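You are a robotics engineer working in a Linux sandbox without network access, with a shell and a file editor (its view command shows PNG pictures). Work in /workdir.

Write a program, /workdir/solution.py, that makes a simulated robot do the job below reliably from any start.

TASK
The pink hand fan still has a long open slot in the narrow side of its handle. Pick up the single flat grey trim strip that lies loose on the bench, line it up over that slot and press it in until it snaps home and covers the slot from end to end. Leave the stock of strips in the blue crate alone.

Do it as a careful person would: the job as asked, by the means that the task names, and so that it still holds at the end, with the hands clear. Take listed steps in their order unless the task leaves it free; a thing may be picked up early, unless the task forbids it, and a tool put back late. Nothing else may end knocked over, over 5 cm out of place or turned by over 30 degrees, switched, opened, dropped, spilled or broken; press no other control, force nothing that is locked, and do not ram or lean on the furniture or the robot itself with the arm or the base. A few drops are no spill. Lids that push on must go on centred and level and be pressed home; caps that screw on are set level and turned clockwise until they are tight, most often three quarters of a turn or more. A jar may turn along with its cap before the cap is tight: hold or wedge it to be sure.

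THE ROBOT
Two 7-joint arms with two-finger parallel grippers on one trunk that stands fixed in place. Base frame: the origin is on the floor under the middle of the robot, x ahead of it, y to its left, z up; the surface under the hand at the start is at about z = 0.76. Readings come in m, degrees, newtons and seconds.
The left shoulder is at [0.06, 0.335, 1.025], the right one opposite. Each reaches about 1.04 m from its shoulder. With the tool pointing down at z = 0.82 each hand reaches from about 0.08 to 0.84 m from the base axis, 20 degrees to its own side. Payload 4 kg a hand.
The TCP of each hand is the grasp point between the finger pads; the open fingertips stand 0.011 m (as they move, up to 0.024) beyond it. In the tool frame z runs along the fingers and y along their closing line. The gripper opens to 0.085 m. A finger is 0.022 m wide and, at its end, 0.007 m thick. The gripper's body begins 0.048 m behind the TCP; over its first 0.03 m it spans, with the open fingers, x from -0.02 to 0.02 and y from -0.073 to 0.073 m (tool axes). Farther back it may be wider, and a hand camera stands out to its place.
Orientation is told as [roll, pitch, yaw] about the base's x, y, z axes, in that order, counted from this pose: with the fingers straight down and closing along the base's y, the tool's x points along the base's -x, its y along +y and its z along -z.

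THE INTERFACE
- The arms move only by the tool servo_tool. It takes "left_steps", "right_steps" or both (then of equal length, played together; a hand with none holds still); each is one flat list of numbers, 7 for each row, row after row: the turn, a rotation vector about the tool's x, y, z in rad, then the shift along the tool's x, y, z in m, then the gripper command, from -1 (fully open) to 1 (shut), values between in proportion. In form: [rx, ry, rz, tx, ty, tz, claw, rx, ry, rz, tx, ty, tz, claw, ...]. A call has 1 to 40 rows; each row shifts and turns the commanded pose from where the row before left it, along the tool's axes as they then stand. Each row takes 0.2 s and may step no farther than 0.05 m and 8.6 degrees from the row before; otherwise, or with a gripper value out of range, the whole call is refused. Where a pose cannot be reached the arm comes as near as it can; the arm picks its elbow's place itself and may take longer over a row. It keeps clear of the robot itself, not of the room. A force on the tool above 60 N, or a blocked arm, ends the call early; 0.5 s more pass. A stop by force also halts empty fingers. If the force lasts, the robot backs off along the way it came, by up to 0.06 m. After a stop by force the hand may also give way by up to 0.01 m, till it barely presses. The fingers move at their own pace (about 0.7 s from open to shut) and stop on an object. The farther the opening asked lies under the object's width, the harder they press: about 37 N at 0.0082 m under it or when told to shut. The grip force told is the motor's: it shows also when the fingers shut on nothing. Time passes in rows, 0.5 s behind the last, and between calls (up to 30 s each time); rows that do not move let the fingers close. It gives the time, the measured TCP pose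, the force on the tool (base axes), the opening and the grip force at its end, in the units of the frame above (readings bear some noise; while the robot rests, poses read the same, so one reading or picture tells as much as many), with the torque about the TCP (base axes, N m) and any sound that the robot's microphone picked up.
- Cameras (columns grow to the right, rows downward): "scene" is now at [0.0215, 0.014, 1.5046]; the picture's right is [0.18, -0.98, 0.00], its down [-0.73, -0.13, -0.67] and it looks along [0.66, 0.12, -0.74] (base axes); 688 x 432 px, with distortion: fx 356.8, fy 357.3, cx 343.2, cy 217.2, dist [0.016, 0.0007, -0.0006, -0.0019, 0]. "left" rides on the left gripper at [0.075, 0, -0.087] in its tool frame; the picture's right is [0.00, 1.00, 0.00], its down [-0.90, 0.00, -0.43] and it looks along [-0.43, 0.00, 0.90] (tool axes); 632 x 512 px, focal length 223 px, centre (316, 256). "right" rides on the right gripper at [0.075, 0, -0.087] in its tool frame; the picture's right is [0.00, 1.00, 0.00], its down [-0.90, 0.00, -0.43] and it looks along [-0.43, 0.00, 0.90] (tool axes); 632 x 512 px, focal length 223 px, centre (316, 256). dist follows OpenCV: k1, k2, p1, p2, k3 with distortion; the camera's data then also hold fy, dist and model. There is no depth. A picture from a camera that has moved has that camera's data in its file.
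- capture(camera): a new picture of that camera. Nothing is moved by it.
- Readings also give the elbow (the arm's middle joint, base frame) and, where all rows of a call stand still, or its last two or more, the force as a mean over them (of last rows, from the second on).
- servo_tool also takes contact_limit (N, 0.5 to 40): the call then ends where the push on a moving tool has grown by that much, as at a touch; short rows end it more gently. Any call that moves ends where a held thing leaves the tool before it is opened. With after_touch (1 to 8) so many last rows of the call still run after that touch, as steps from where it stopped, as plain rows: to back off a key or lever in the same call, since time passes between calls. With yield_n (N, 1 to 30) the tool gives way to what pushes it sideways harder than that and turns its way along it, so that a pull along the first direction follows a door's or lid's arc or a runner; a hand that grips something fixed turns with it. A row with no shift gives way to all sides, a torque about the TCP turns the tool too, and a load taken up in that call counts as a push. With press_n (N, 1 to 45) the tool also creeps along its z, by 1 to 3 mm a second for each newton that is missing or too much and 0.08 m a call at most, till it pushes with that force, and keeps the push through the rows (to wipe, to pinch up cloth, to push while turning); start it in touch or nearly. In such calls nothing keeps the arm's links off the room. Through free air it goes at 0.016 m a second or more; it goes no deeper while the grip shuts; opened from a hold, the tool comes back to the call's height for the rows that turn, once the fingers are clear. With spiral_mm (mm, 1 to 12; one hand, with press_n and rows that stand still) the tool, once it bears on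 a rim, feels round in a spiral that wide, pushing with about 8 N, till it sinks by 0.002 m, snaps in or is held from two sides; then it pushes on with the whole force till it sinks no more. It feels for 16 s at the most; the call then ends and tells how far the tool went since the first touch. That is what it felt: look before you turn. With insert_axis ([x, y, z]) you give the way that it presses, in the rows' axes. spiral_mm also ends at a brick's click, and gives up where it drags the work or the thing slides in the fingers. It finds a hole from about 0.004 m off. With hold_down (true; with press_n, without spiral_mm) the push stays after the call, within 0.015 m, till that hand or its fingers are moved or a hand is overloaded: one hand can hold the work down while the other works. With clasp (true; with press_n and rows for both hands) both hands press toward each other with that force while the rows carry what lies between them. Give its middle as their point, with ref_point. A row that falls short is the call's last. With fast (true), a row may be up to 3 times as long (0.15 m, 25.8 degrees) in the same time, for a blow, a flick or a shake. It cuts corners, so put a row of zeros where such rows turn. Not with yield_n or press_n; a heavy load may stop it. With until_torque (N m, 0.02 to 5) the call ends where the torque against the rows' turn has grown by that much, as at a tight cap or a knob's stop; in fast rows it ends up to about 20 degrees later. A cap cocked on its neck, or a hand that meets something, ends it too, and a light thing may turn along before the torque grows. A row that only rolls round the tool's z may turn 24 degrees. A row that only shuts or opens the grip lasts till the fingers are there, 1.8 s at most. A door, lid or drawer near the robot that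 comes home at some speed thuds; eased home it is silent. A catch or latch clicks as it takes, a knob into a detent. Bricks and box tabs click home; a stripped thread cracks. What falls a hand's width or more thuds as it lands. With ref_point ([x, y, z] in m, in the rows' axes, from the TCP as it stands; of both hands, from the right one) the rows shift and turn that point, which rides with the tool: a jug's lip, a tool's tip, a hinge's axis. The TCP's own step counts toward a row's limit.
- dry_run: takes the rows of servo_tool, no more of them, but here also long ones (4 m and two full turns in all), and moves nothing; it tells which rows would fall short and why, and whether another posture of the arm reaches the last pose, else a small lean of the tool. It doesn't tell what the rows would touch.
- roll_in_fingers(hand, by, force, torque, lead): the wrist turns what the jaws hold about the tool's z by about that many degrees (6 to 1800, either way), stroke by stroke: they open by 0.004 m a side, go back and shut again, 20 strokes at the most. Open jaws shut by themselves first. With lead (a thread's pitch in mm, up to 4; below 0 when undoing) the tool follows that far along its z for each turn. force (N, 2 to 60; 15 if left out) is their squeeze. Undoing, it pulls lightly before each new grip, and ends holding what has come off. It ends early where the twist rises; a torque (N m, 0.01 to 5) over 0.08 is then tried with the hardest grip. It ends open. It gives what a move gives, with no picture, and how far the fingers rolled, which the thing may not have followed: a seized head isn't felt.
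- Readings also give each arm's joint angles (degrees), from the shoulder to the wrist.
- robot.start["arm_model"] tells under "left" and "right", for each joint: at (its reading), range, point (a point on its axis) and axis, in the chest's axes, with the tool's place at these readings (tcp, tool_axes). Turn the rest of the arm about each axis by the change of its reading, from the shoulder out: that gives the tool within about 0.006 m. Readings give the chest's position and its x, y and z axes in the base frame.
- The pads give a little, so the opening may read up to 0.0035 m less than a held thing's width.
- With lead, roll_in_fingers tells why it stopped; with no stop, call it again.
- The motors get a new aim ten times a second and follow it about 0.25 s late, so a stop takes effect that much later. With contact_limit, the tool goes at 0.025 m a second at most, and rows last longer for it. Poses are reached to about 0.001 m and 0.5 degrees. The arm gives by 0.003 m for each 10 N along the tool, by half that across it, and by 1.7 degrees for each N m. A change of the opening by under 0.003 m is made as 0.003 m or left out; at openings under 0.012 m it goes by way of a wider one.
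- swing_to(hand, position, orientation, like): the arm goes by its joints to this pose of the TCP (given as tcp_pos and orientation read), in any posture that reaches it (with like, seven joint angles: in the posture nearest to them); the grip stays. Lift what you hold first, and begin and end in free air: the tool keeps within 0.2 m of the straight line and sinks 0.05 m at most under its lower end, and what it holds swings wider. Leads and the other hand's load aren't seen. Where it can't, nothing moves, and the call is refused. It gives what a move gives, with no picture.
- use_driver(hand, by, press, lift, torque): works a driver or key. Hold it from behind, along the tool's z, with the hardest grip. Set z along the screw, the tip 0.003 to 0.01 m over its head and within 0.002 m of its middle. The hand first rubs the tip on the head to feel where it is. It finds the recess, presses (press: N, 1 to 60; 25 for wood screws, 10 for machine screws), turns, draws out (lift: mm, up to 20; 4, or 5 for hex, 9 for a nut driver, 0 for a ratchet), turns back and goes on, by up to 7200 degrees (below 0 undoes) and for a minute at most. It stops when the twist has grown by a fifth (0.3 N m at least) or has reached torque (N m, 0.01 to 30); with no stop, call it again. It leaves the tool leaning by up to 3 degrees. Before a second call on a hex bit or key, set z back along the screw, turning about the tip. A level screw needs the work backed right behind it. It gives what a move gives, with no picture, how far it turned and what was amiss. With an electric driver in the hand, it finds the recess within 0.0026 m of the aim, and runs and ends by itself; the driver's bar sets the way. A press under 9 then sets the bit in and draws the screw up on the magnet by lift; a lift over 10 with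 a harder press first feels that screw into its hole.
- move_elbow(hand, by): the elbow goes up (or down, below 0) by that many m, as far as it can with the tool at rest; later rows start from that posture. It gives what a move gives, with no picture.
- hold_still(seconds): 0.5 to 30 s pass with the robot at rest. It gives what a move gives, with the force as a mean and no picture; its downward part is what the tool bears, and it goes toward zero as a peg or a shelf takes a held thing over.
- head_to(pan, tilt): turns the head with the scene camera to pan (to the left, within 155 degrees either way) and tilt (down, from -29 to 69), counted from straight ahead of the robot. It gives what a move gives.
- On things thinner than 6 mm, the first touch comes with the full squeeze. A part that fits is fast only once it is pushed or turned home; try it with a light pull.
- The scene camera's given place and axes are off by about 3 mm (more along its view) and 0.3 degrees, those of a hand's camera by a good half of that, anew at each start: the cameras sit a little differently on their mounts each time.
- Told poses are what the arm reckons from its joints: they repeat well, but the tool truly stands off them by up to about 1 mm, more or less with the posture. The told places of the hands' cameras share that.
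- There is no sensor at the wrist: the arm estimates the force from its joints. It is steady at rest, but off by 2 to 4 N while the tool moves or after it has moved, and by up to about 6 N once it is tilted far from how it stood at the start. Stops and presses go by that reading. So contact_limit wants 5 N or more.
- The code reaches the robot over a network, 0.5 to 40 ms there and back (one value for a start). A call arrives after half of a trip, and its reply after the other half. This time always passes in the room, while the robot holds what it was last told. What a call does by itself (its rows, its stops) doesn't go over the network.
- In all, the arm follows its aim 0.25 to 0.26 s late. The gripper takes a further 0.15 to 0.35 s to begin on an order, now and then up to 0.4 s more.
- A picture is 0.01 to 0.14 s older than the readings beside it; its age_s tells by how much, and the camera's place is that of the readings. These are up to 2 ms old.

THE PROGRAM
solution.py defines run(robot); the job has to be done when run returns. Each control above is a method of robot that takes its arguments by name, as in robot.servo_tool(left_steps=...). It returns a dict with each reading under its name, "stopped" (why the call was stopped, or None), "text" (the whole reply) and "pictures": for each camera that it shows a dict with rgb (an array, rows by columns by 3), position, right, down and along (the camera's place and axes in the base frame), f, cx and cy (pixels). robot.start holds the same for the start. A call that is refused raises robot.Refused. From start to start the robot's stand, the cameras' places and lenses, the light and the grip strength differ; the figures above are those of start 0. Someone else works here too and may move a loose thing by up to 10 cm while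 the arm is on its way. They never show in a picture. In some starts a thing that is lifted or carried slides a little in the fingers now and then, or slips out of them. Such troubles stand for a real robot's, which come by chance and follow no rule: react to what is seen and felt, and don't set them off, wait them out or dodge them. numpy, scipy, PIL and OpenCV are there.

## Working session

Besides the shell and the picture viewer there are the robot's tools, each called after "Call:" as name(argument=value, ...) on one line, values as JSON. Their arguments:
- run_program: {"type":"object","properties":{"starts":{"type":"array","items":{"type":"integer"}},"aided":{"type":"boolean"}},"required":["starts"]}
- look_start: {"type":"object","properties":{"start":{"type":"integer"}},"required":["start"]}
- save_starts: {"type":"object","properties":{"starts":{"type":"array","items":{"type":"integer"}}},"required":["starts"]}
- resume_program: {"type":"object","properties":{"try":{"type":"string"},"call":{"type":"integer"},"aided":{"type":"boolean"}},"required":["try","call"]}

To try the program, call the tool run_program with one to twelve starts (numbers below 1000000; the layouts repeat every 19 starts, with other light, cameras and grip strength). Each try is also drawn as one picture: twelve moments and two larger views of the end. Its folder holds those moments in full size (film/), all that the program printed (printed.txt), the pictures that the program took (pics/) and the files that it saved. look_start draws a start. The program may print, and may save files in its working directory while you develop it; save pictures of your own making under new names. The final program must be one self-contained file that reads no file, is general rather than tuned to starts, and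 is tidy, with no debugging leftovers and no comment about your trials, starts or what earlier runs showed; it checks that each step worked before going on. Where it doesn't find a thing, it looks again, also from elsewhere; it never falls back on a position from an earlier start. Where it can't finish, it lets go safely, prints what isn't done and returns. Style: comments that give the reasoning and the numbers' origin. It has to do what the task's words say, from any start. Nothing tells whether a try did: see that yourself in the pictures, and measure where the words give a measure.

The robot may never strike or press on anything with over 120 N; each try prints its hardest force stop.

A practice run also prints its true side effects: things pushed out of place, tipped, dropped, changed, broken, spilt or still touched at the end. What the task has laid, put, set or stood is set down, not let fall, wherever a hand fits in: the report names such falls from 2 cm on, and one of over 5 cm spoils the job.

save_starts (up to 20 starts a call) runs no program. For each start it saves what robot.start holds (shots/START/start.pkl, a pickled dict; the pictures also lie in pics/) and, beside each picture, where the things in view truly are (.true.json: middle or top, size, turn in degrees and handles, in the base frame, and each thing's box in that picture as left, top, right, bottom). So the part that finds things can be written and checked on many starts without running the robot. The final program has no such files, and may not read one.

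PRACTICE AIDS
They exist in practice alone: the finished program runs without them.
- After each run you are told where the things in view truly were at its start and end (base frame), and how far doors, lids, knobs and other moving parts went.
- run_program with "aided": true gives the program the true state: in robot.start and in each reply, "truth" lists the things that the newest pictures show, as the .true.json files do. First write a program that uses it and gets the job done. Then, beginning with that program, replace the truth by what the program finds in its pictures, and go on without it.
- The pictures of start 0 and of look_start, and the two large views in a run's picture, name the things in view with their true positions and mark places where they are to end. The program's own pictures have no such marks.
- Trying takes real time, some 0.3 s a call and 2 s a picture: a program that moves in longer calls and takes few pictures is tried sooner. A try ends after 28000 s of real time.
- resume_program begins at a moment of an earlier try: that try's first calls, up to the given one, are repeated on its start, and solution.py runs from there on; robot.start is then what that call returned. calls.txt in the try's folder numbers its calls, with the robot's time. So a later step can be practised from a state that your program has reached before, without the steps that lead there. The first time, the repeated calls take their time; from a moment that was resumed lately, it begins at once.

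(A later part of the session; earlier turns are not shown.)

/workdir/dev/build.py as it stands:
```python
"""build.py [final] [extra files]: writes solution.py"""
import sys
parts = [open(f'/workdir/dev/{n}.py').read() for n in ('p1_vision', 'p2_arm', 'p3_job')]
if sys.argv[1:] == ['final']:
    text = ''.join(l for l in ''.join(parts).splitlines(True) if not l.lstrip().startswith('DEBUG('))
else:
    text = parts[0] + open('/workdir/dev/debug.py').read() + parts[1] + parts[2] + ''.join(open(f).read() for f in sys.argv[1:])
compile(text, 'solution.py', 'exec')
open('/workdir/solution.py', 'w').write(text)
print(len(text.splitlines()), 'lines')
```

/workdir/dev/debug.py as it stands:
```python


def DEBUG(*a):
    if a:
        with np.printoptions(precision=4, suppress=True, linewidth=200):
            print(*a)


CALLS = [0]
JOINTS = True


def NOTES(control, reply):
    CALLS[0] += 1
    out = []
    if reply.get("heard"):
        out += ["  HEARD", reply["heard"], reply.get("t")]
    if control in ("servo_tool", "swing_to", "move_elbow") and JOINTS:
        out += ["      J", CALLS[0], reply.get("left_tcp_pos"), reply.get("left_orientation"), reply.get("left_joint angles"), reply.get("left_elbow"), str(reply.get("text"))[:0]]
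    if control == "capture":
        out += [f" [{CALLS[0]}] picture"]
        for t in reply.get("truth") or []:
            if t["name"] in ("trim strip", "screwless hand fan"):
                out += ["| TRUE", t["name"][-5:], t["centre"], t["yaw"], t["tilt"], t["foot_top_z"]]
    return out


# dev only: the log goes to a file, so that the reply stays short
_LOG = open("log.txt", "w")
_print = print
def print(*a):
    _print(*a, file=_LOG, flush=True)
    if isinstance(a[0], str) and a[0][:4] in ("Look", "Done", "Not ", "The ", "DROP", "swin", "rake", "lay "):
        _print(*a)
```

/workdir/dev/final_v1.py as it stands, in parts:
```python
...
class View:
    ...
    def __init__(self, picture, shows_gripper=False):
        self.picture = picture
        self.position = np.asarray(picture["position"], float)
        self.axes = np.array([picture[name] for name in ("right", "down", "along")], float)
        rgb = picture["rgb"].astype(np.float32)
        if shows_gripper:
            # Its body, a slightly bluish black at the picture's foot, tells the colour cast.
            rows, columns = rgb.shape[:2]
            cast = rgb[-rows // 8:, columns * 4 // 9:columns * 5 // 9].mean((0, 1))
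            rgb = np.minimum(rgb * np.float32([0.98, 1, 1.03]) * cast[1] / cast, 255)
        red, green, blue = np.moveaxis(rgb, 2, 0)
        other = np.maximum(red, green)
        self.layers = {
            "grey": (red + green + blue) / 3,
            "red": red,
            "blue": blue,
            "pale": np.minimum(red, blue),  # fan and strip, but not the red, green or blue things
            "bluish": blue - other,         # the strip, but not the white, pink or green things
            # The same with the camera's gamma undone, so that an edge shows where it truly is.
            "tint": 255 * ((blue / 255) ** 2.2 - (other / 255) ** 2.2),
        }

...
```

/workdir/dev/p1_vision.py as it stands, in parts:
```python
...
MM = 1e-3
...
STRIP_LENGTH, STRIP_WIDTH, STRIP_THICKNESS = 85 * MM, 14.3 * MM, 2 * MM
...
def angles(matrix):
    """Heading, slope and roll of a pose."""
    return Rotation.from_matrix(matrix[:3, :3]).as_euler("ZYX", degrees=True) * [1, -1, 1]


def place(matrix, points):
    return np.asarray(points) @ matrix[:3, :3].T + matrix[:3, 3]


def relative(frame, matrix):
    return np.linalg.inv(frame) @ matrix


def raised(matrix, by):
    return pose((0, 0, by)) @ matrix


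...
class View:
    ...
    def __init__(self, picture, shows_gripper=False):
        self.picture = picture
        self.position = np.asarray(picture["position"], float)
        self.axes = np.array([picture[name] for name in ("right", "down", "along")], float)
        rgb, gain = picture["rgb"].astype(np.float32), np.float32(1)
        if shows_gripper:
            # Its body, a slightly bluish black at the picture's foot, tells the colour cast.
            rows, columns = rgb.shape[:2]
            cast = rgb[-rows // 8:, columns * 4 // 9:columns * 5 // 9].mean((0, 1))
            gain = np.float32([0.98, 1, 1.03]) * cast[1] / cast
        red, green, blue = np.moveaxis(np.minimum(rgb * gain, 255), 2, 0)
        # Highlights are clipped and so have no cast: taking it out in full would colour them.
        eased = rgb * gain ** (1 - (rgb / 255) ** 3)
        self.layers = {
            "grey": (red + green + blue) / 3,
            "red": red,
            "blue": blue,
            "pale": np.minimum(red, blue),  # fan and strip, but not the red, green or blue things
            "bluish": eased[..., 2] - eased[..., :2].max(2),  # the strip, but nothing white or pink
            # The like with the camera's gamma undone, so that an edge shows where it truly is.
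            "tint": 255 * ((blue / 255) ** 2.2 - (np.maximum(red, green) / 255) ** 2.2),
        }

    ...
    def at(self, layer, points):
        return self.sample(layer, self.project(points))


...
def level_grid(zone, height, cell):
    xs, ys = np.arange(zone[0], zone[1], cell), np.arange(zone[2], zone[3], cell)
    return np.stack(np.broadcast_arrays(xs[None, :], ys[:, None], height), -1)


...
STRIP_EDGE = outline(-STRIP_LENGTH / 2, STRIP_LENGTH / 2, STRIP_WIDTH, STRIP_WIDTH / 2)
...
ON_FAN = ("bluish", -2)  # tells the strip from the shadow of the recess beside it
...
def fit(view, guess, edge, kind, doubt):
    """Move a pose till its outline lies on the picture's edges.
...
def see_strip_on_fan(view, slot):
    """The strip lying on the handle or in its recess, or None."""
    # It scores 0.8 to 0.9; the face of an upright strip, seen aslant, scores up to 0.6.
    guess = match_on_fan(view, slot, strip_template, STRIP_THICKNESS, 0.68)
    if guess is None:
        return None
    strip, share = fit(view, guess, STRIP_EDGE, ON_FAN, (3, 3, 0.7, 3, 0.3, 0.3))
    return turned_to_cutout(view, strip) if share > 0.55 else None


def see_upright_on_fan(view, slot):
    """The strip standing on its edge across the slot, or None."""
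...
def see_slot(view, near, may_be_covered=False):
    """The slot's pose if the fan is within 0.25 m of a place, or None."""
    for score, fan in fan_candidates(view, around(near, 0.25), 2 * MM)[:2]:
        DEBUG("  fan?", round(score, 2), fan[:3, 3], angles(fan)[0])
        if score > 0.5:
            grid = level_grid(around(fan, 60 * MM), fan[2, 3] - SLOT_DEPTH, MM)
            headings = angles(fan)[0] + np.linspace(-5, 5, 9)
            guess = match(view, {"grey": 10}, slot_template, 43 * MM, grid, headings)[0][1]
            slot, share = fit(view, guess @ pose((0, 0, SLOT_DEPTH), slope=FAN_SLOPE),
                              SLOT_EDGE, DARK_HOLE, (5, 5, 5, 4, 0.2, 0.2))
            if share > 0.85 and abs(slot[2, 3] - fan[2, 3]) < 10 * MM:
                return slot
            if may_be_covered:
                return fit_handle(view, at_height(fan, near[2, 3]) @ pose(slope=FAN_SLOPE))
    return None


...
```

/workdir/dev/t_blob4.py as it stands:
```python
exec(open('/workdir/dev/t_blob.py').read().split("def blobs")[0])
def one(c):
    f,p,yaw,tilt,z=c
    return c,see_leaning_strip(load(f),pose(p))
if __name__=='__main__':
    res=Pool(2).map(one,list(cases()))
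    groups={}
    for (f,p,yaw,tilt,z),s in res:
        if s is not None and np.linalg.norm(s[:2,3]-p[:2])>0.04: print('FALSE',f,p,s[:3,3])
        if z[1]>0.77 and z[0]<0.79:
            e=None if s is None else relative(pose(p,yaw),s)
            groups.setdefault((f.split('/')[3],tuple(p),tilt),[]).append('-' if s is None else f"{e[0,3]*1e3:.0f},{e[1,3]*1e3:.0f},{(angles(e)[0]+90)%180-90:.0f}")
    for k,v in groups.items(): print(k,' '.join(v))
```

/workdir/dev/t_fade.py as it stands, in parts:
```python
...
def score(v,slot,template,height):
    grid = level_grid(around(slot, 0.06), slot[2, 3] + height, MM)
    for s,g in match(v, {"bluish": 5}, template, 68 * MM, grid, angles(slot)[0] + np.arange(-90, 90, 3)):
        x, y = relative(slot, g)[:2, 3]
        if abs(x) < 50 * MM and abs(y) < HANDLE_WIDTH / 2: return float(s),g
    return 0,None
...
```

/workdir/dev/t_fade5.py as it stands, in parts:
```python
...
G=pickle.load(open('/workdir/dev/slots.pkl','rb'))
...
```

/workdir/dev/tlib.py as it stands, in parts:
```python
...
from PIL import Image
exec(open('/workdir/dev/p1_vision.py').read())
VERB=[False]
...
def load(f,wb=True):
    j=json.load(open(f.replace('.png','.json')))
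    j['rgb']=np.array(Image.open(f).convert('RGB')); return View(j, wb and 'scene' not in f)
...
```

```bash
cd /workdir && python3 - <<'E'
p='dev/p1_vision.py'; s=open(p).read()
def rep(a,b):
    global s
    assert s.count(a)==1,a
    s=s.replace(a,b)
rep('''rgb, gain = picture["rgb"].astype(np.float32), np.float32(1)''','''rgb, gain = picture["rgb"].astype(np.float32), np.ones(3, np.float32)''')
rep('''        # Highlights are clipped and so have no cast: taking it out in full would colour them.
        eased = rgb * gain ** (1 - (rgb / 255) ** 3)
''','''        other = np.maximum(red, green)
        # Highlights are clipped and so have no cast; they keep their blue, or they'd turn yellow.
        kept_blue = np.maximum(blue, rgb[..., 2] * gain[2] ** (1 - (rgb[..., 2] / 255) ** 3))
''')
rep('''            "bluish": eased[..., 2] - eased[..., :2].max(2),  # the strip, but nothing white or pink
            # The like with the camera's gamma undone, so that an edge shows where it truly is.
            "tint": 255 * ((blue / 255) ** 2.2 - (np.maximum(red, green) / 255) ** 2.2),
''','''            "bluish": kept_blue - other,    # the strip, but not the white, pink or green things
            # The same with the camera's gamma undone, so that an edge shows where it truly is.
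            "tint": 255 * ((blue / 255) ** 2.2 - (other / 255) ** 2.2),
''')
rep('''    if guess is None:
        return None
    strip, share = fit(view, guess, STRIP_EDGE, ON_FAN''','''    if guess is None:
        # Glare washes its colour out; but then an open slot, at 150 levels or less, still shows.
        middle_line = place(slot, level_grid((-34 * MM, 27 * MM, 0, MM), 0, MM))
        if view.at("grey", middle_line).min() < 180:
            return None
        guess = raised(slot, STRIP_THICKNESS)
    strip, share = fit(view, guess, STRIP_EDGE, ON_FAN''')
rep('''abs(slot[2, 3] - fan[2, 3]) < 10 * MM:''','''abs(slot[2, 3] - fan[2, 3]) < 14 * MM:''')
open(p,'w').write(s)
E
cat > dev/t_fade7.py <<'E'
exec(open('/workdir/dev/t_fade5.py').read().split("if __name__")[0])
def one(a):
    f,slot=a; v=load(f)
    line=float(v.at("grey", place(slot, level_grid((-34 * MM, 27 * MM, 0, MM), 0, MM))).min())
    s=see_strip_on_fan(v,slot); r=None if s is None else relative(slot,s)
    u=score(v,slot,upright_strip_template,9*MM)[0]
    return f[14:],round(line),None if s is None else ((r[:2,3]*1e3).round(1).tolist(),round(angles(r)[0])),round(u,2)
with Pool(2) as p:
    for k,items in G.items():
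        R=p.map(one,items); seen=[r for r in R if r[2]]
        print(k,len(R),'seen',len(seen),'line max',max(r[1] for r in R),'upright max',max(r[3] for r in R))
        if k in('up','empty'): [print('  ',r) for r in seen]; print('   upright',sorted(r[3] for r in R)[::-1][:25])
        else: [print('  ',r) for r in R if not r[2] or r[1]>=180]
E
time python3 dev/t_fade7.py; python3 dev/t_blob4.py | grep -c FALSE
```

```text
up 53 seen 0 line max 122 upright max 0.62
   upright [0.62, 0.61, 0.61, 0.6, 0.6, 0.59, 0.58, 0.58, 0.56, 0.55, 0.54, 0.54, 0.53, 0.53, 0.52, 0.52, 0.51, 0.5, 0.41, 0.39, 0.37, 0.31, 0.31, 0.31, 0.31]
other 69 seen 68 line max 248 upright max 0.38
   ('029_start10/pics/034_left.png', 181, ([-12.6, 2.8], 2), 0.36)
   ('030_start12/pics/123_left.png', 181, ([7.7, -0.0], 0), 0.36)
   ('032_start12/pics/080_left.png', 202, ([0.0, 0.0], 0), 0.37)
   ('044_start30/pics/116_left.png', 192, ([-4.3, 0.1], 0), 0.37)
   ('044_start31/pics/085_left.png', 228, ([-3.0, -1.8], -2), 0.33)
   ('044_start31/pics/118_left.png', 248, ([-1.8, -0.0], 0), 0.21)
   ('044_start31/pics/131_left.png', 198, ([-2.8, 0.2], 0), 0.37)
   ('044_start31/pics/120_left.png', 246, ([-1.8, 0.0], 0), 0.23)
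   ('044_start31/pics/037_left.png', 94, None, 0.36)
seated 71 seen 71 line max 209 upright max 0.39
   ('045_start808/pics/069_left.png', 182, ([-0.0, -0.0], 0), 0.39)
   ('046_start2001/pics/057_left.png', 208, ([-0.1, -0.1], 0), 0.35)
   ('046_start33110/pics/080_left.png', 180, ([-0.2, -0.0], 0), 0.39)
   ('046_start4703/pics/059_left.png', 196, ([-0.0, -0.0], 0), 0.39)
   ('047_start67008/pics/055_left.png', 183, ([-0.4, -0.3], 0), 0.39)
   ('047_start69010/pics/055_left.png', 184, ([0.1, 0.0], 0), 0.37)
   ('047_start71012/pics/058_left.png', 186, ([-0.1, -0.1], 0), 0.39)
   ('045_start808/pics/038_left.png', 196, ([0.0, 0.2], 0), 0.37)
   ('045_start808/pics/042_left.png', 209, ([0.3, 0.2], 0), 0.37)
   ('045_start808/pics/045_left.png', 208, ([0.2, 0.2], 0), 0.37)
empty 68 seen 0 line max 118 upright max 0.38
   upright [0.38, 0.37, 0.37, 0.35, 0.35, 0.34, 0.33, 0.31, 0.31, 0.28, 0.28, 0.27, 0.26, 0.26, 0.26, 0.25, 0.25, 0.25, 0.25, 0.24, 0.24, 0.24, 0.24, 0.24, 0.24]
0
real	2m12.631s
user	4m13.568s
sys	0m1.545s
```

```bash
cd /workdir && python3 dev/build.py final; grep -c DEBUG solution.py; awk 'length>100{print FILENAME": "FNR}' solution.py; grep -nE "open\(|truth|pickle|import " solution.py; cp solution.py dev/final_v3.py; diff dev/final_v1.py solution.py
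```

```text
1069 lines
0
11:from contextlib import suppress
13:import cv2
14:import numpy as np
15:from scipy.ndimage import gaussian_filter1d
16:from scipy.optimize import least_squares
17:from scipy.spatial.transform import Rotation
88c88
<         rgb = picture["rgb"].astype(np.float32)
---
>         rgb, gain = picture["rgb"].astype(np.float32), np.ones(3, np.float32)
93,94c93,94
<             rgb = np.minimum(rgb * np.float32([0.98, 1, 1.03]) * cast[1] / cast, 255)
<         red, green, blue = np.moveaxis(rgb, 2, 0)
---
>             gain = np.float32([0.98, 1, 1.03]) * cast[1] / cast
>         red, green, blue = np.moveaxis(np.minimum(rgb * gain, 255), 2, 0)
95a96,97
>         # Highlights are clipped and so have no cast; they keep their blue, or they'd turn yellow.
>         kept_blue = np.maximum(blue, rgb[..., 2] * gain[2] ** (1 - (rgb[..., 2] / 255) ** 3))
101c103
<             "bluish": blue - other,         # the strip, but not the white, pink or green things
---
>             "bluish": kept_blue - other,    # the strip, but not the white, pink or green things
313c315
<     return max(contrasts) > 0.03  # even blurred, the ring is 4 % darker; grain makes up to 2 %
---
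>     return max(contrasts) > 0.02  # even blurred, the ring is 3 % darker; grain makes about 1 %
340c342
<     # It scores about 0.8; the face of an upright strip, seen aslant, scores about 0.6.
---
>     # It scores 0.8 to 0.9; the face of an upright strip, seen aslant, scores up to 0.6.
343c345,349
<         return None
---
>         # Glare washes its colour out; but then an open slot, at 150 levels or less, still shows.
>         middle_line = place(slot, level_grid((-34 * MM, 27 * MM, 0, MM), 0, MM))
>         if view.at("grey", middle_line).min() < 180:
>             return None
>         guess = raised(slot, STRIP_THICKNESS)
350,351c356,357
<     # It scores about 0.6 from above; the edges of a flat strip or of the handle up to 0.4.
<     return match_on_fan(view, slot, upright_strip_template, 9 * MM, 0.49)
---
>     # It scores 0.5 to 0.6; the edges of a flat strip or of the handle stay under 0.4.
>     return match_on_fan(view, slot, upright_strip_template, 9 * MM, 0.44)
391c397
<             if share > 0.85 and abs(slot[2, 3] - fan[2, 3]) < 10 * MM:
---
>             if share > 0.85 and abs(slot[2, 3] - fan[2, 3]) < 14 * MM:
597,598c603
<             if not self.move(at_height(self.hand(), floor), step=MM, contact_limit=5):
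<                 break
---
>             stopped = self.move(at_height(self.hand(), floor), step=MM, contact_limit=5)
600a606,607
>             if not stopped:
>                 break
```

Call:
run_program(starts=[120031,230032,340033,450034,560035,670036,780037,890038,910039,125040,235041,345042])

```text
start 120031: the program ran to its end; ended at 82 s after 53 calls; force stops 0; side effects: none; picture: runs/049_start120031/film.png
truly, at the start (base frame, m): screwless hand fan middle [0.763, -0.078, 0.783], turned -18.0 degrees; trim strip middle [0.67, 0.05, 0.761], turned -90.0 degrees; charging cable middle [0.764, -0.17, 0.763]; red work block middle [0.8, -0.3, 0.775], turned -87.0 degrees; fan head middle [0.847, -0.106, 0.788], turned to 0.0 degrees (shut 0.0, open 80.0); small screwdriver middle [0.841, -0.374, 0.764], turned -78.0 degrees; charging plug middle [0.86, -0.171, 0.765], turned -91.0 degrees; driver bit middle [0.703, -0.511, 0.777], turned to -0.0 degrees (shut 0.0, open 360.0)
truly, at the end (base frame, m): screwless hand fan middle [0.763, -0.078, 0.783], turned -18.0 degrees; driver bit middle [0.703, -0.511, 0.777], turned to -0.0 degrees (shut 0.0, open 360.0)
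truly, parts that move: fan head turns from 0 (shut) to 80 (open) degrees: 0 at the start, 0 to 0 on the way, 0 at the end; driver bit turns from 0 (shut) to 360 (open) degrees: -0 at the start, -0 to -0 on the way, -0 at the end; fan button slides from 0 (shut) to 1 (open) mm: -0 at the start, -0 to -0 on the way, -0 at the end
Done: the strip has snapped home and covers the slot.

start 230032: the program ran to its end; ended at 167 s after 98 calls; force stops 0; side effects: none; picture: runs/049_start230032/film.png
truly, at the start (base frame, m): screwless hand fan middle [0.763, -0.078, 0.783], turned -18.0 degrees; trim strip middle [0.67, 0.05, 0.761], turned -90.0 degrees; charging cable middle [0.764, -0.17, 0.763]
truly, at the end (base frame, m): screwless hand fan middle [0.763, -0.079, 0.783], turned -18.0 degrees; driver bit middle [0.703, -0.511, 0.777], turned to -0.0 degrees (shut 0.0, open 360.0)
truly, parts that move: driver bit turns from 0 (shut) to 360 (open) degrees: -0 at the start, -0 to -0 on the way, -0 at the end; fan head turns from 0 (shut) to 80 (open) degrees: 0 at the start, 0 to 0 on the way, 0 at the end; fan button slides from 0 (shut) to 1 (open) mm: -0 at the start, -0 to -0 on the way, -0 at the end
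Looking again: stopped in row 4 (left hand): the held thing left the tool; the commanded pose is now the measured one
Done: the strip has snapped home and covers the slot.

start 340033: the program ran to its end; ended at 79 s after 47 calls; force stops 0; side effects: none; picture: runs/049_start340033/film.png
truly, at the start (base frame, m): screwless hand fan middle [0.813, -0.079, 0.783], turned -18.0 degrees; charging cable middle [0.814, -0.17, 0.763]; trim strip middle [0.72, 0.05, 0.761], turned -90.0 degrees; red work block middle [0.85, -0.3, 0.775], turned -88.0 degrees
truly, at the end (base frame, m): screwless hand fan middle [0.813, -0.079, 0.783], turned -18.0 degrees
truly, parts that move: fan head turns from 0 (shut) to 80 (open) degrees: 0 at the start, 0 to 0 on the way, 0 at the end; fan button slides from 0 (shut) to 1 (open) mm: -0 at the start, -0 to -0 on the way, -0 at the end; driver bit turns from 0 (shut) to 360 (open) degrees: -0 at the start, -0 to -0 on the way, -0 at the end
Done: the strip has snapped home and covers the slot.

start 450034: the program ran to its end; ended at 77 s after 45 calls; force stops 0; side effects: none; picture: runs/049_start450034/film.png
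truly, at the start (base frame, m): screwless hand fan middle [0.813, -0.079, 0.783], turned -18.0 degrees; trim strip middle [0.72, 0.05, 0.761], turned -90.0 degrees
truly, at the end (base frame, m): screwless hand fan middle [0.813, -0.079, 0.783], turned -18.0 degrees
truly, parts that move: fan head turns from 0 (shut) to 80 (open) degrees: 0 at the start, 0 to 0 on the way, 0 at the end; fan button slides from 0 (shut) to 1 (open) mm: -0 at the start, -0 to -0 on the way, -0 at the end; driver bit turns from 0 (shut) to 360 (open) degrees: -0 at the start, -0 to -0 on the way, -0 at the end
Done: the strip has snapped home and covers the slot.

start 560035: the program ran to its end; ended at 79 s after 51 calls; force stops 0; side effects: none; picture: runs/049_start560035/film.png
truly, at the start (base frame, m): screwless hand fan middle [0.713, -0.079, 0.783], turned -18.0 degrees; trim strip middle [0.62, 0.05, 0.761], turned -90.0 degrees; charging cable middle [0.714, -0.17, 0.763]; red work block middle [0.75, -0.3, 0.775], turned -88.0 degrees; driver bit middle [0.653, -0.511, 0.777], turned to -0.0 degrees (shut 0.0, open 360.0); small screwdriver middle [0.791, -0.375, 0.764], turned -78.0 degrees
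truly, at the end (base frame, m): screwless hand fan middle [0.713, -0.079, 0.783], turned -18.0 degrees; driver bit middle [0.653, -0.511, 0.777], turned to -0.0 degrees (shut 0.0, open 360.0)
truly, parts that move: driver bit turns from 0 (shut) to 360 (open) degrees: -0 at the start, -0 to -0 on the way, -0 at the end; fan head turns from 0 (shut) to 80 (open) degrees: 0 at the start, 0 to 0 on the way, 0 at the end; fan button slides from 0 (shut) to 1 (open) mm: -0 at the start, -0 to -0 on the way, -0 at the end
Done: the strip has snapped home and covers the slot.

start 670036: the program ran to its end; ended at 73 s after 44 calls; force stops 0; side effects: none; picture: runs/049_start670036/film.png
truly, at the start (base frame, m): screwless hand fan middle [0.713, -0.079, 0.783], turned -18.0 degrees; trim strip middle [0.62, 0.05, 0.761], turned -90.0 degrees; charging cable middle [0.714, -0.17, 0.763]; red work block middle [0.75, -0.3, 0.775], turned -88.0 degrees; driver bit middle [0.653, -0.511, 0.777], turned to -0.0 degrees (shut 0.0, open 360.0); small screwdriver middle [0.791, -0.375, 0.764], turned -78.0 degrees
truly, at the end (base frame, m): screwless hand fan middle [0.713, -0.079, 0.783], turned -18.0 degrees; driver bit middle [0.653, -0.511, 0.777], turned to -0.0 degrees (shut 0.0, open 360.0)
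truly, parts that move: driver bit turns from 0 (shut) to 360 (open) degrees: -0 at the start, -0 to -0 on the way, -0 at the end; fan head turns from 0 (shut) to 80 (open) degrees: 0 at the start, 0 to 0 on the way, 0 at the end; fan button slides from 0 (shut) to 1 (open) mm: -0 at the start, -0 to -0 on the way, -0 at the end
Done: the strip has snapped home and covers the slot.

start 780037: the program ran to its end; ended at 160 s after 96 calls; force stops 0; side effects: none; picture: runs/049_start780037/film.png
truly, at the start (base frame, m): screwless hand fan middle [0.763, -0.078, 0.783], turned -18.0 degrees; charging cable middle [0.764, -0.17, 0.763]; trim strip middle [0.67, 0.05, 0.761], turned -90.0 degrees; red work block middle [0.8, -0.3, 0.775], turned -87.0 degrees; fan head middle [0.847, -0.106, 0.788], turned to 0.0 degrees (shut 0.0, open 80.0); charging plug middle [0.86, -0.171, 0.765], turned -91.0 degrees; driver bit middle [0.703, -0.511, 0.777], turned to -0.0 degrees (shut 0.0, open 360.0)
truly, at the end (base frame, m): screwless hand fan middle [0.763, -0.079, 0.783], turned -18.0 degrees; driver bit middle [0.703, -0.511, 0.777], turned to -0.0 degrees (shut 0.0, open 360.0); small screw middle [0.708, -0.357, 0.761], turned 30.0 degrees
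truly, parts that move: fan head turns from 0 (shut) to 80 (open) degrees: 0 at the start, 0 to 0 on the way, 0 at the end; driver bit turns from 0 (shut) to 360 (open) degrees: -0 at the start, -0 to -0 on the way, -0 at the end; fan button slides from 0 (shut) to 1 (open) mm: -0 at the start, -0 to -0 on the way, -0 at the end
Looking again: stopped in row 7 (left hand): the held thing left the tool; the commanded pose is now the measured one
Done: the strip has snapped home and covers the slot.

start 890038: the program ran to its end; ended at 80 s after 46 calls; force stops 0; side effects: none; picture: runs/049_start890038/film.png
truly, at the start (base frame, m): screwless hand fan middle [0.763, -0.079, 0.783], turned -18.0 degrees; trim strip middle [0.67, 0.05, 0.761], turned -90.0 degrees; charging cable middle [0.764, -0.17, 0.763]; red work block middle [0.8, -0.3, 0.775], turned -88.0 degrees; driver bit middle [0.703, -0.511, 0.777], turned to -0.0 degrees (shut 0.0, open 360.0); small screwdriver middle [0.841, -0.375, 0.764], turned -78.0 degrees
truly, at the end (base frame, m): screwless hand fan middle [0.763, -0.079, 0.783], turned -18.0 degrees; driver bit middle [0.703, -0.511, 0.777], turned to -0.0 degrees (shut 0.0, open 360.0); small screw middle [0.708, -0.357, 0.761], turned 30.0 degrees
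truly, parts that move: driver bit turns from 0 (shut) to 360 (open) degrees: -0 at the start, -0 to -0 on the way, -0 at the end; fan head turns from 0 (shut) to 80 (open) degrees: 0 at the start, 0 to 0 on the way, 0 at the end; fan button slides from 0 (shut) to 1 (open) mm: -0 at the start, -0 to -0 on the way, -0 at the end
Done: the strip has snapped home and covers the slot.

start 910039: the program ran to its end; ended at 77 s after 45 calls; force stops 0; side effects: none; picture: runs/049_start910039/film.png
truly, at the start (base frame, m): screwless hand fan middle [0.763, -0.079, 0.783], turned -18.0 degrees; trim strip middle [0.67, 0.05, 0.761], turned -90.0 degrees; charging cable middle [0.764, -0.17, 0.763]; red work block middle [0.8, -0.3, 0.775], turned -88.0 degrees; small screwdriver middle [0.841, -0.375, 0.764], turned -78.0 degrees
truly, at the end (base frame, m): screwless hand fan middle [0.763, -0.079, 0.783], turned -18.0 degrees; driver bit middle [0.703, -0.511, 0.777], turned to -0.0 degrees (shut 0.0, open 360.0)
truly, parts that move: driver bit turns from 0 (shut) to 360 (open) degrees: -0 at the start, -0 to -0 on the way, -0 at the end; fan head turns from 0 (shut) to 80 (open) degrees: 0 at the start, 0 to 0 on the way, 0 at the end; fan button slides from 0 (shut) to 1 (open) mm: -0 at the start, -0 to -0 on the way, -0 at the end
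Done: the strip has snapped home and covers the slot.

start 125040: the program ran to its end; ended at 73 s after 45 calls; force stops 0; side effects: none; picture: runs/049_start125040/film.png
truly, at the start (base frame, m): screwless hand fan middle [0.713, -0.079, 0.783], turned -18.0 degrees; driver bit middle [0.653, -0.511, 0.777], turned to -0.0 degrees (shut 0.0, open 360.0); red work block middle [0.75, -0.3, 0.775], turned -88.0 degrees; trim strip middle [0.62, 0.05, 0.761], turned -90.0 degrees; small screwdriver middle [0.791, -0.375, 0.764], turned -78.0 degrees; charging cable middle [0.714, -0.17, 0.763]; charging plug middle [0.81, -0.171, 0.765], turned -91.0 degrees; electric screwdriver middle [0.664, -0.648, 0.779], turned -85.0 degrees; fan head middle [0.797, -0.106, 0.788], turned to 0.0 degrees (shut 0.0, open 80.0); start lever middle [0.693, -0.647, 0.779], turned to -0.0 degrees (shut 0.0, open 6.0); direction switch middle [0.644, -0.689, 0.78], slid to -0.0 (shut 0.0, open 0.008); screw feeder middle [0.955, -0.341, 0.836], turned -90.0 degrees; phone middle [0.893, -0.174, 0.765], turned -91.0 degrees
truly, at the end (base frame, m): screwless hand fan middle [0.713, -0.079, 0.783], turned -18.0 degrees; driver bit middle [0.653, -0.511, 0.777], turned to -0.0 degrees (shut 0.0, open 360.0); small screw middle [0.658, -0.357, 0.761], turned 30.0 degrees
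truly, parts that move: driver bit turns from 0 (shut) to 360 (open) degrees: -0 at the start, -0 to -0 on the way, -0 at the end; fan head turns from 0 (shut) to 80 (open) degrees: 0 at the start, 0 to 0 on the way, 0 at the end; start lever turns from 0 (shut) to 6 (open) degrees: -0 at the start, -0 to -0 on the way, -0 at the end; direction switch slides from 0 (shut) to 8 (open) mm: -0 at the start, -0 to -0 on the way, -0 at the end; fan button slides from 0 (shut) to 1 (open) mm: -0 at the start, -0 to -0 on the way, -0 at the end
Done: the strip has snapped home and covers the slot.

start 235041: the program ran to its end; ended at 76 s after 44 calls; force stops 0; side effects: none; picture: runs/049_start235041/film.png
truly, at the start (base frame, m): screwless hand fan middle [0.763, -0.079, 0.783], turned -18.0 degrees; trim strip middle [0.67, 0.05, 0.761], turned -90.0 degrees; charging cable middle [0.764, -0.17, 0.763]; red work block middle [0.8, -0.3, 0.775], turned -88.0 degrees; small screwdriver middle [0.841, -0.375, 0.764], turned -78.0 degrees; driver bit middle [0.703, -0.511, 0.777], turned to -0.0 degrees (shut 0.0, open 360.0); fan head middle [0.847, -0.106, 0.788], turned to 0.0 degrees (shut 0.0, open 80.0)
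truly, at the end (base frame, m): screwless hand fan middle [0.763, -0.079, 0.783], turned -18.0 degrees; driver bit middle [0.703, -0.511, 0.777], turned to -0.0 degrees (shut 0.0, open 360.0)
truly, parts that move: driver bit turns from 0 (shut) to 360 (open) degrees: -0 at the start, -0 to -0 on the way, -0 at the end; fan head turns from 0 (shut) to 80 (open) degrees: 0 at the start, 0 to 0 on the way, 0 at the end; fan button slides from 0 (shut) to 1 (open) mm: -0 at the start, -0 to -0 on the way, -0 at the end
Done: the strip has snapped home and covers the slot.

start 345042: the program ran to its end; ended at 160 s after 101 calls; force stops 0; side effects: none; picture: runs/049_start345042/film.png
truly, at the start (base frame, m): screwless hand fan middle [0.763, -0.079, 0.783], turned -18.0 degrees; trim strip middle [0.67, 0.05, 0.761], turned -90.0 degrees
truly, at the end (base frame, m): screwless hand fan middle [0.763, -0.078, 0.783], turned -18.0 degrees; driver bit middle [0.703, -0.511, 0.777], turned to -0.0 degrees (shut 0.0, open 360.0)
truly, parts that move: driver bit turns from 0 (shut) to 360 (open) degrees: -0 at the start, -0 to -0 on the way, -0 at the end; fan head turns from 0 (shut) to 80 (open) degrees: 0 at the start, 0 to 0 on the way, 0 at the end; fan button slides from 0 (shut) to 1 (open) mm: -0 at the start, -0 to -0 on the way, -0 at the end
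Looking again: stopped in row 3 (left hand): the held thing left the tool; the commanded pose is now the measured one
Done: the strip has snapped home and covers the slot.
```

Call:
run_program(starts=[4051,15052,26053,37054,48055,59056,81057,92058,103059,214060,325061,436062])

```text
start 4051: the program ran to its end; ended at 74 s after 47 calls; force stops 0; side effects: none; picture: runs/050_start4051/film.png
truly, at the start (base frame, m): screwless hand fan middle [0.713, -0.079, 0.783], turned -18.0 degrees; trim strip middle [0.62, 0.05, 0.761], turned -90.0 degrees; charging cable middle [0.714, -0.17, 0.763]; red work block middle [0.75, -0.3, 0.775], turned -88.0 degrees; driver bit middle [0.653, -0.511, 0.777], turned to -0.0 degrees (shut 0.0, open 360.0); small screwdriver middle [0.791, -0.375, 0.764], turned -78.0 degrees; fan head middle [0.797, -0.106, 0.788], turned to 0.0 degrees (shut 0.0, open 80.0); charging plug middle [0.81, -0.171, 0.765], turned -91.0 degrees
truly, at the end (base frame, m): screwless hand fan middle [0.713, -0.079, 0.783], turned -18.0 degrees; driver bit middle [0.653, -0.511, 0.777], turned to -0.0 degrees (shut 0.0, open 360.0); small screw middle [0.658, -0.357, 0.761], turned 30.0 degrees
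truly, parts that move: driver bit turns from 0 (shut) to 360 (open) degrees: -0 at the start, -0 to -0 on the way, -0 at the end; fan head turns from 0 (shut) to 80 (open) degrees: 0 at the start, 0 to 0 on the way, 0 at the end; fan button slides from 0 (shut) to 1 (open) mm: -0 at the start, -0 to -0 on the way, -0 at the end
Done: the strip has snapped home and covers the slot.

start 15052: the program ran to its end; ended at 158 s after 93 calls; force stops 0; side effects: none; picture: runs/050_start15052/film.png
truly, at the start (base frame, m): screwless hand fan middle [0.713, -0.078, 0.783], turned -18.0 degrees; trim strip middle [0.62, 0.05, 0.761], turned -90.0 degrees; charging cable middle [0.714, -0.17, 0.763]
truly, at the end (base frame, m): screwless hand fan middle [0.713, -0.079, 0.783], turned -18.0 degrees; driver bit middle [0.653, -0.511, 0.777], turned to -0.0 degrees (shut 0.0, open 360.0)
truly, parts that move: driver bit turns from 0 (shut) to 360 (open) degrees: -0 at the start, -0 to -0 on the way, -0 at the end; fan head turns from 0 (shut) to 80 (open) degrees: 0 at the start, 0 to 0 on the way, 0 at the end; fan button slides from 0 (shut) to 1 (open) mm: -0 at the start, -0 to -0 on the way, -0 at the end
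Looking again: stopped in row 3 (left hand): the held thing left the tool; the commanded pose is now the measured one
Done: the strip has snapped home and covers the slot.

start 26053: the program ran to its end; ended at 71 s after 45 calls; force stops 0; side effects: none; picture: runs/050_start26053/film.png
truly, at the start (base frame, m): screwless hand fan middle [0.713, -0.079, 0.783], turned -18.0 degrees; trim strip middle [0.62, 0.05, 0.761], turned -90.0 degrees; charging cable middle [0.714, -0.17, 0.763]; red work block middle [0.75, -0.3, 0.775], turned -88.0 degrees; small screwdriver middle [0.791, -0.375, 0.764], turned -78.0 degrees; driver bit middle [0.653, -0.511, 0.777], turned to -0.0 degrees (shut 0.0, open 360.0); fan head middle [0.797, -0.106, 0.788], turned to 0.0 degrees (shut 0.0, open 80.0); charging plug middle [0.81, -0.171, 0.765], turned -91.0 degrees
truly, at the end (base frame, m): screwless hand fan middle [0.713, -0.079, 0.783], turned -18.0 degrees; driver bit middle [0.653, -0.511, 0.777], turned to -0.0 degrees (shut 0.0, open 360.0); small screw middle [0.658, -0.357, 0.761], turned 30.0 degrees
truly, parts that move: driver bit turns from 0 (shut) to 360 (open) degrees: -0 at the start, -0 to -0 on the way, -0 at the end; fan head turns from 0 (shut) to 80 (open) degrees: 0 at the start, 0 to 0 on the way, 0 at the end; fan button slides from 0 (shut) to 1 (open) mm: -0 at the start, -0 to -0 on the way, -0 at the end
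Done: the strip has snapped home and covers the slot.

start 37054: the program ran to its end; ended at 80 s after 49 calls; force stops 0; side effects: none; picture: runs/050_start37054/film.png
truly, at the start (base frame, m): screwless hand fan middle [0.713, -0.079, 0.783], turned -18.0 degrees; trim strip middle [0.62, 0.05, 0.761], turned -90.0 degrees; charging cable middle [0.714, -0.17, 0.763]; red work block middle [0.75, -0.3, 0.775], turned -88.0 degrees; small screwdriver middle [0.791, -0.375, 0.764], turned -78.0 degrees; fan head middle [0.797, -0.106, 0.788], turned to 0.0 degrees (shut 0.0, open 80.0); charging plug middle [0.81, -0.171, 0.765], turned -91.0 degrees; driver bit middle [0.653, -0.511, 0.777], turned to -0.0 degrees (shut 0.0, open 360.0)
truly, at the end (base frame, m): screwless hand fan middle [0.713, -0.079, 0.783], turned -18.0 degrees; driver bit middle [0.653, -0.511, 0.777], turned to -0.0 degrees (shut 0.0, open 360.0); small screw middle [0.658, -0.357, 0.761], turned 30.0 degrees
truly, parts that move: fan head turns from 0 (shut) to 80 (open) degrees: 0 at the start, 0 to 0 on the way, 0 at the end; driver bit turns from 0 (shut) to 360 (open) degrees: -0 at the start, -0 to -0 on the way, -0 at the end; fan button slides from 0 (shut) to 1 (open) mm: -0 at the start, -0 to -0 on the way, -0 at the end
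Done: the strip has snapped home and covers the slot.

start 48055: the program ran to its end; ended at 74 s after 44 calls; force stops 0; side effects: none; picture: runs/050_start48055/film.png
truly, at the start (base frame, m): screwless hand fan middle [0.713, -0.078, 0.783], turned -18.0 degrees; red work block middle [0.75, -0.3, 0.775], turned -87.0 degrees; driver bit middle [0.653, -0.511, 0.777], turned to -0.0 degrees (shut 0.0, open 360.0); small screwdriver middle [0.791, -0.374, 0.764], turned -78.0 degrees; trim strip middle [0.62, 0.05, 0.761], turned -90.0 degrees; charging cable middle [0.714, -0.17, 0.763]; charging plug middle [0.81, -0.171, 0.765], turned -91.0 degrees; fan head middle [0.797, -0.106, 0.788], turned to 0.0 degrees (shut 0.0, open 80.0); electric screwdriver middle [0.664, -0.648, 0.779], turned -85.0 degrees; start lever middle [0.693, -0.647, 0.779], turned to -0.0 degrees (shut 0.0, open 6.0); direction switch middle [0.644, -0.689, 0.78], slid to -0.0 (shut 0.0, open 0.008); phone middle [0.893, -0.173, 0.765], turned -91.0 degrees; screw feeder middle [0.955, -0.34, 0.836], turned -90.0 degrees
truly, at the end (base frame, m): screwless hand fan middle [0.713, -0.079, 0.783], turned -18.0 degrees; driver bit middle [0.653, -0.511, 0.777], turned to -0.0 degrees (shut 0.0, open 360.0)
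truly, parts that move: driver bit turns from 0 (shut) to 360 (open) degrees: -0 at the start, -0 to -0 on the way, -0 at the end; fan head turns from 0 (shut) to 80 (open) degrees: 0 at the start, 0 to 0 on the way, 0 at the end; start lever turns from 0 (shut) to 6 (open) degrees: -0 at the start, -0 to -0 on the way, -0 at the end; direction switch slides from 0 (shut) to 8 (open) mm: -0 at the start, -0 to -0 on the way, -0 at the end; fan button slides from 0 (shut) to 1 (open) mm: -0 at the start, -0 to -0 on the way, -0 at the end
Done: the strip has snapped home and covers the slot.

start 59056: the program ran to its end; ended at 77 s after 44 calls; force stops 0; side effects: none; picture: runs/050_start59056/film.png
truly, at the start (base frame, m): screwless hand fan middle [0.713, -0.079, 0.783], turned -18.0 degrees; trim strip middle [0.62, 0.05, 0.761], turned -90.0 degrees; charging cable middle [0.714, -0.17, 0.763]
truly, at the end (base frame, m): screwless hand fan middle [0.713, -0.079, 0.783], turned -18.0 degrees; driver bit middle [0.653, -0.511, 0.777], turned to -0.0 degrees (shut 0.0, open 360.0)
truly, parts that move: driver bit turns from 0 (shut) to 360 (open) degrees: -0 at the start, -0 to -0 on the way, -0 at the end; fan head turns from 0 (shut) to 80 (open) degrees: 0 at the start, 0 to 0 on the way, 0 at the end; fan button slides from 0 (shut) to 1 (open) mm: -0 at the start, -0 to -0 on the way, -0 at the end
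Done: the strip has snapped home and covers the slot.

start 81057: the program ran to its end; ended at 80 s after 46 calls; force stops 0; side effects: none; picture: runs/050_start81057/film.png
truly, at the start (base frame, m): screwless hand fan middle [0.813, -0.079, 0.783], turned -18.0 degrees; trim strip middle [0.72, 0.05, 0.761], turned -90.0 degrees; charging cable middle [0.814, -0.17, 0.763]; red work block middle [0.85, -0.3, 0.775], turned -88.0 degrees
truly, at the end (base frame, m): screwless hand fan middle [0.813, -0.079, 0.783], turned -18.0 degrees
truly, parts that move: fan head turns from 0 (shut) to 80 (open) degrees: 0 at the start, 0 to 0 on the way, 0 at the end; fan button slides from 0 (shut) to 1 (open) mm: -0 at the start, -0 to -0 on the way, -0 at the end; driver bit turns from 0 (shut) to 360 (open) degrees: -0 at the start, -0 to -0 on the way, -0 at the end
Done: the strip has snapped home and covers the slot.

start 92058: the program ran to its end; ended at 452 s after 260 calls; force stops 0; side effects: none; picture: runs/050_start92058/film.png
truly, at the start (base frame, m): screwless hand fan middle [0.813, -0.079, 0.783], turned -18.0 degrees; charging cable middle [0.814, -0.17, 0.763]
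truly, at the end (base frame, m): screwless hand fan middle [0.814, -0.08, 0.783], turned -18.0 degrees
truly, parts that move: fan head turns from 0 (shut) to 80 (open) degrees: 0 at the start, 0 to 0.9 on the way, 0.9 at the end; fan button slides from 0 (shut) to 1 (open) mm: -0 at the start, -0 to -0 on the way, -0 at the end; driver bit turns from 0 (shut) to 360 (open) degrees: -0 at the start, -0 to -0 on the way, -0 at the end
Looking again: stopped in row 4 (left hand): the held thing left the tool; the commanded pose is now the measured one
Looking again: stopped in row 2 (left hand): the held thing left the tool; the commanded pose is now the measured one
Looking again: the strip lies askew on the slot
Looking again: the strip lies askew on the slot
Looking again: the strip lies askew on the slot
Looking again: the strip lies askew on the slot
Looking again: the strip lies askew on the slot
Looking again: the strip lies askew on the slot
Looking again: the strip lies askew on the slot
Looking again: stopped in row 6 (left hand): the held thing left the tool; the commanded pose is now the measured one
Done: the strip has snapped home and covers the slot.

start 103059: the program ran to its end; ended at 86 s after 56 calls; force stops 0; side effects: none; picture: runs/050_start103059/film.png
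truly, at the start (base frame, m): screwless hand fan middle [0.813, -0.079, 0.783], turned -18.0 degrees; driver bit middle [0.753, -0.511, 0.777], turned to -0.0 degrees (shut 0.0, open 360.0); red work block middle [0.85, -0.3, 0.775], turned -88.0 degrees; charging cable middle [0.814, -0.17, 0.763]; small screwdriver middle [0.891, -0.375, 0.764], turned -78.0 degrees; trim strip middle [0.72, 0.05, 0.761], turned -90.0 degrees; charging plug middle [0.91, -0.172, 0.765], turned -91.0 degrees; fan head middle [0.897, -0.106, 0.788], turned to 0.0 degrees (shut 0.0, open 80.0)
truly, at the end (base frame, m): screwless hand fan middle [0.813, -0.079, 0.783], turned -18.0 degrees
truly, parts that move: driver bit turns from 0 (shut) to 360 (open) degrees: -0 at the start, -0 to -0 on the way, -0 at the end; fan head turns from 0 (shut) to 80 (open) degrees: 0 at the start, 0 to 0 on the way, 0 at the end; fan button slides from 0 (shut) to 1 (open) mm: -0 at the start, -0 to -0 on the way, -0 at the end
Done: the strip has snapped home and covers the slot.

start 214060: the program ran to its end; ended at 76 s after 46 calls; force stops 0; side effects: none; picture: runs/050_start214060/film.png
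truly, at the start (base frame, m): screwless hand fan middle [0.813, -0.079, 0.783], turned -18.0 degrees; trim strip middle [0.72, 0.05, 0.761], turned -90.0 degrees
truly, at the end (base frame, m): screwless hand fan middle [0.813, -0.079, 0.783], turned -18.0 degrees
truly, parts that move: fan head turns from 0 (shut) to 80 (open) degrees: 0 at the start, 0 to 0 on the way, 0 at the end; fan button slides from 0 (shut) to 1 (open) mm: -0 at the start, -0 to -0 on the way, -0 at the end; driver bit turns from 0 (shut) to 360 (open) degrees: -0 at the start, -0 to -0 on the way, -0 at the end
Done: the strip has snapped home and covers the slot.

start 325061: the program ran to its end; ended at 144 s after 95 calls; force stops 0; side effects: none; picture: runs/050_start325061/film.png
truly, at the start (base frame, m): screwless hand fan middle [0.813, -0.079, 0.783], turned -18.0 degrees; trim strip middle [0.72, 0.05, 0.761], turned -90.0 degrees
truly, at the end (base frame, m): screwless hand fan middle [0.813, -0.079, 0.783], turned -18.0 degrees
truly, parts that move: fan head turns from 0 (shut) to 80 (open) degrees: 0 at the start, 0 to 0 on the way, 0 at the end; fan button slides from 0 (shut) to 1 (open) mm: -0 at the start, -0 to -0 on the way, -0 at the end; driver bit turns from 0 (shut) to 360 (open) degrees: -0 at the start, -0 to -0 on the way, -0 at the end
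Looking again: stopped in row 2 (left hand): the held thing left the tool; the commanded pose is now the measured one
Looking again: the fingers missed the strip
Done: the strip has snapped home and covers the slot.

start 436062: the program ran to its end; ended at 81 s after 57 calls; force stops 0; side effects: none; picture: runs/050_start436062/film.png
truly, at the start (base frame, m): screwless hand fan middle [0.813, -0.079, 0.783], turned -18.0 degrees; trim strip middle [0.72, 0.05, 0.761], turned -90.0 degrees
truly, at the end (base frame, m): screwless hand fan middle [0.813, -0.079, 0.783], turned -18.0 degrees
truly, parts that move: fan head turns from 0 (shut) to 80 (open) degrees: 0 at the start, 0 to 0 on the way, 0 at the end; fan button slides from 0 (shut) to 1 (open) mm: -0 at the start, -0 to -0 on the way, -0 at the end; driver bit turns from 0 (shut) to 360 (open) degrees: -0 at the start, -0 to -0 on the way, -0 at the end
Done: the strip has snapped home and covers the slot.
```

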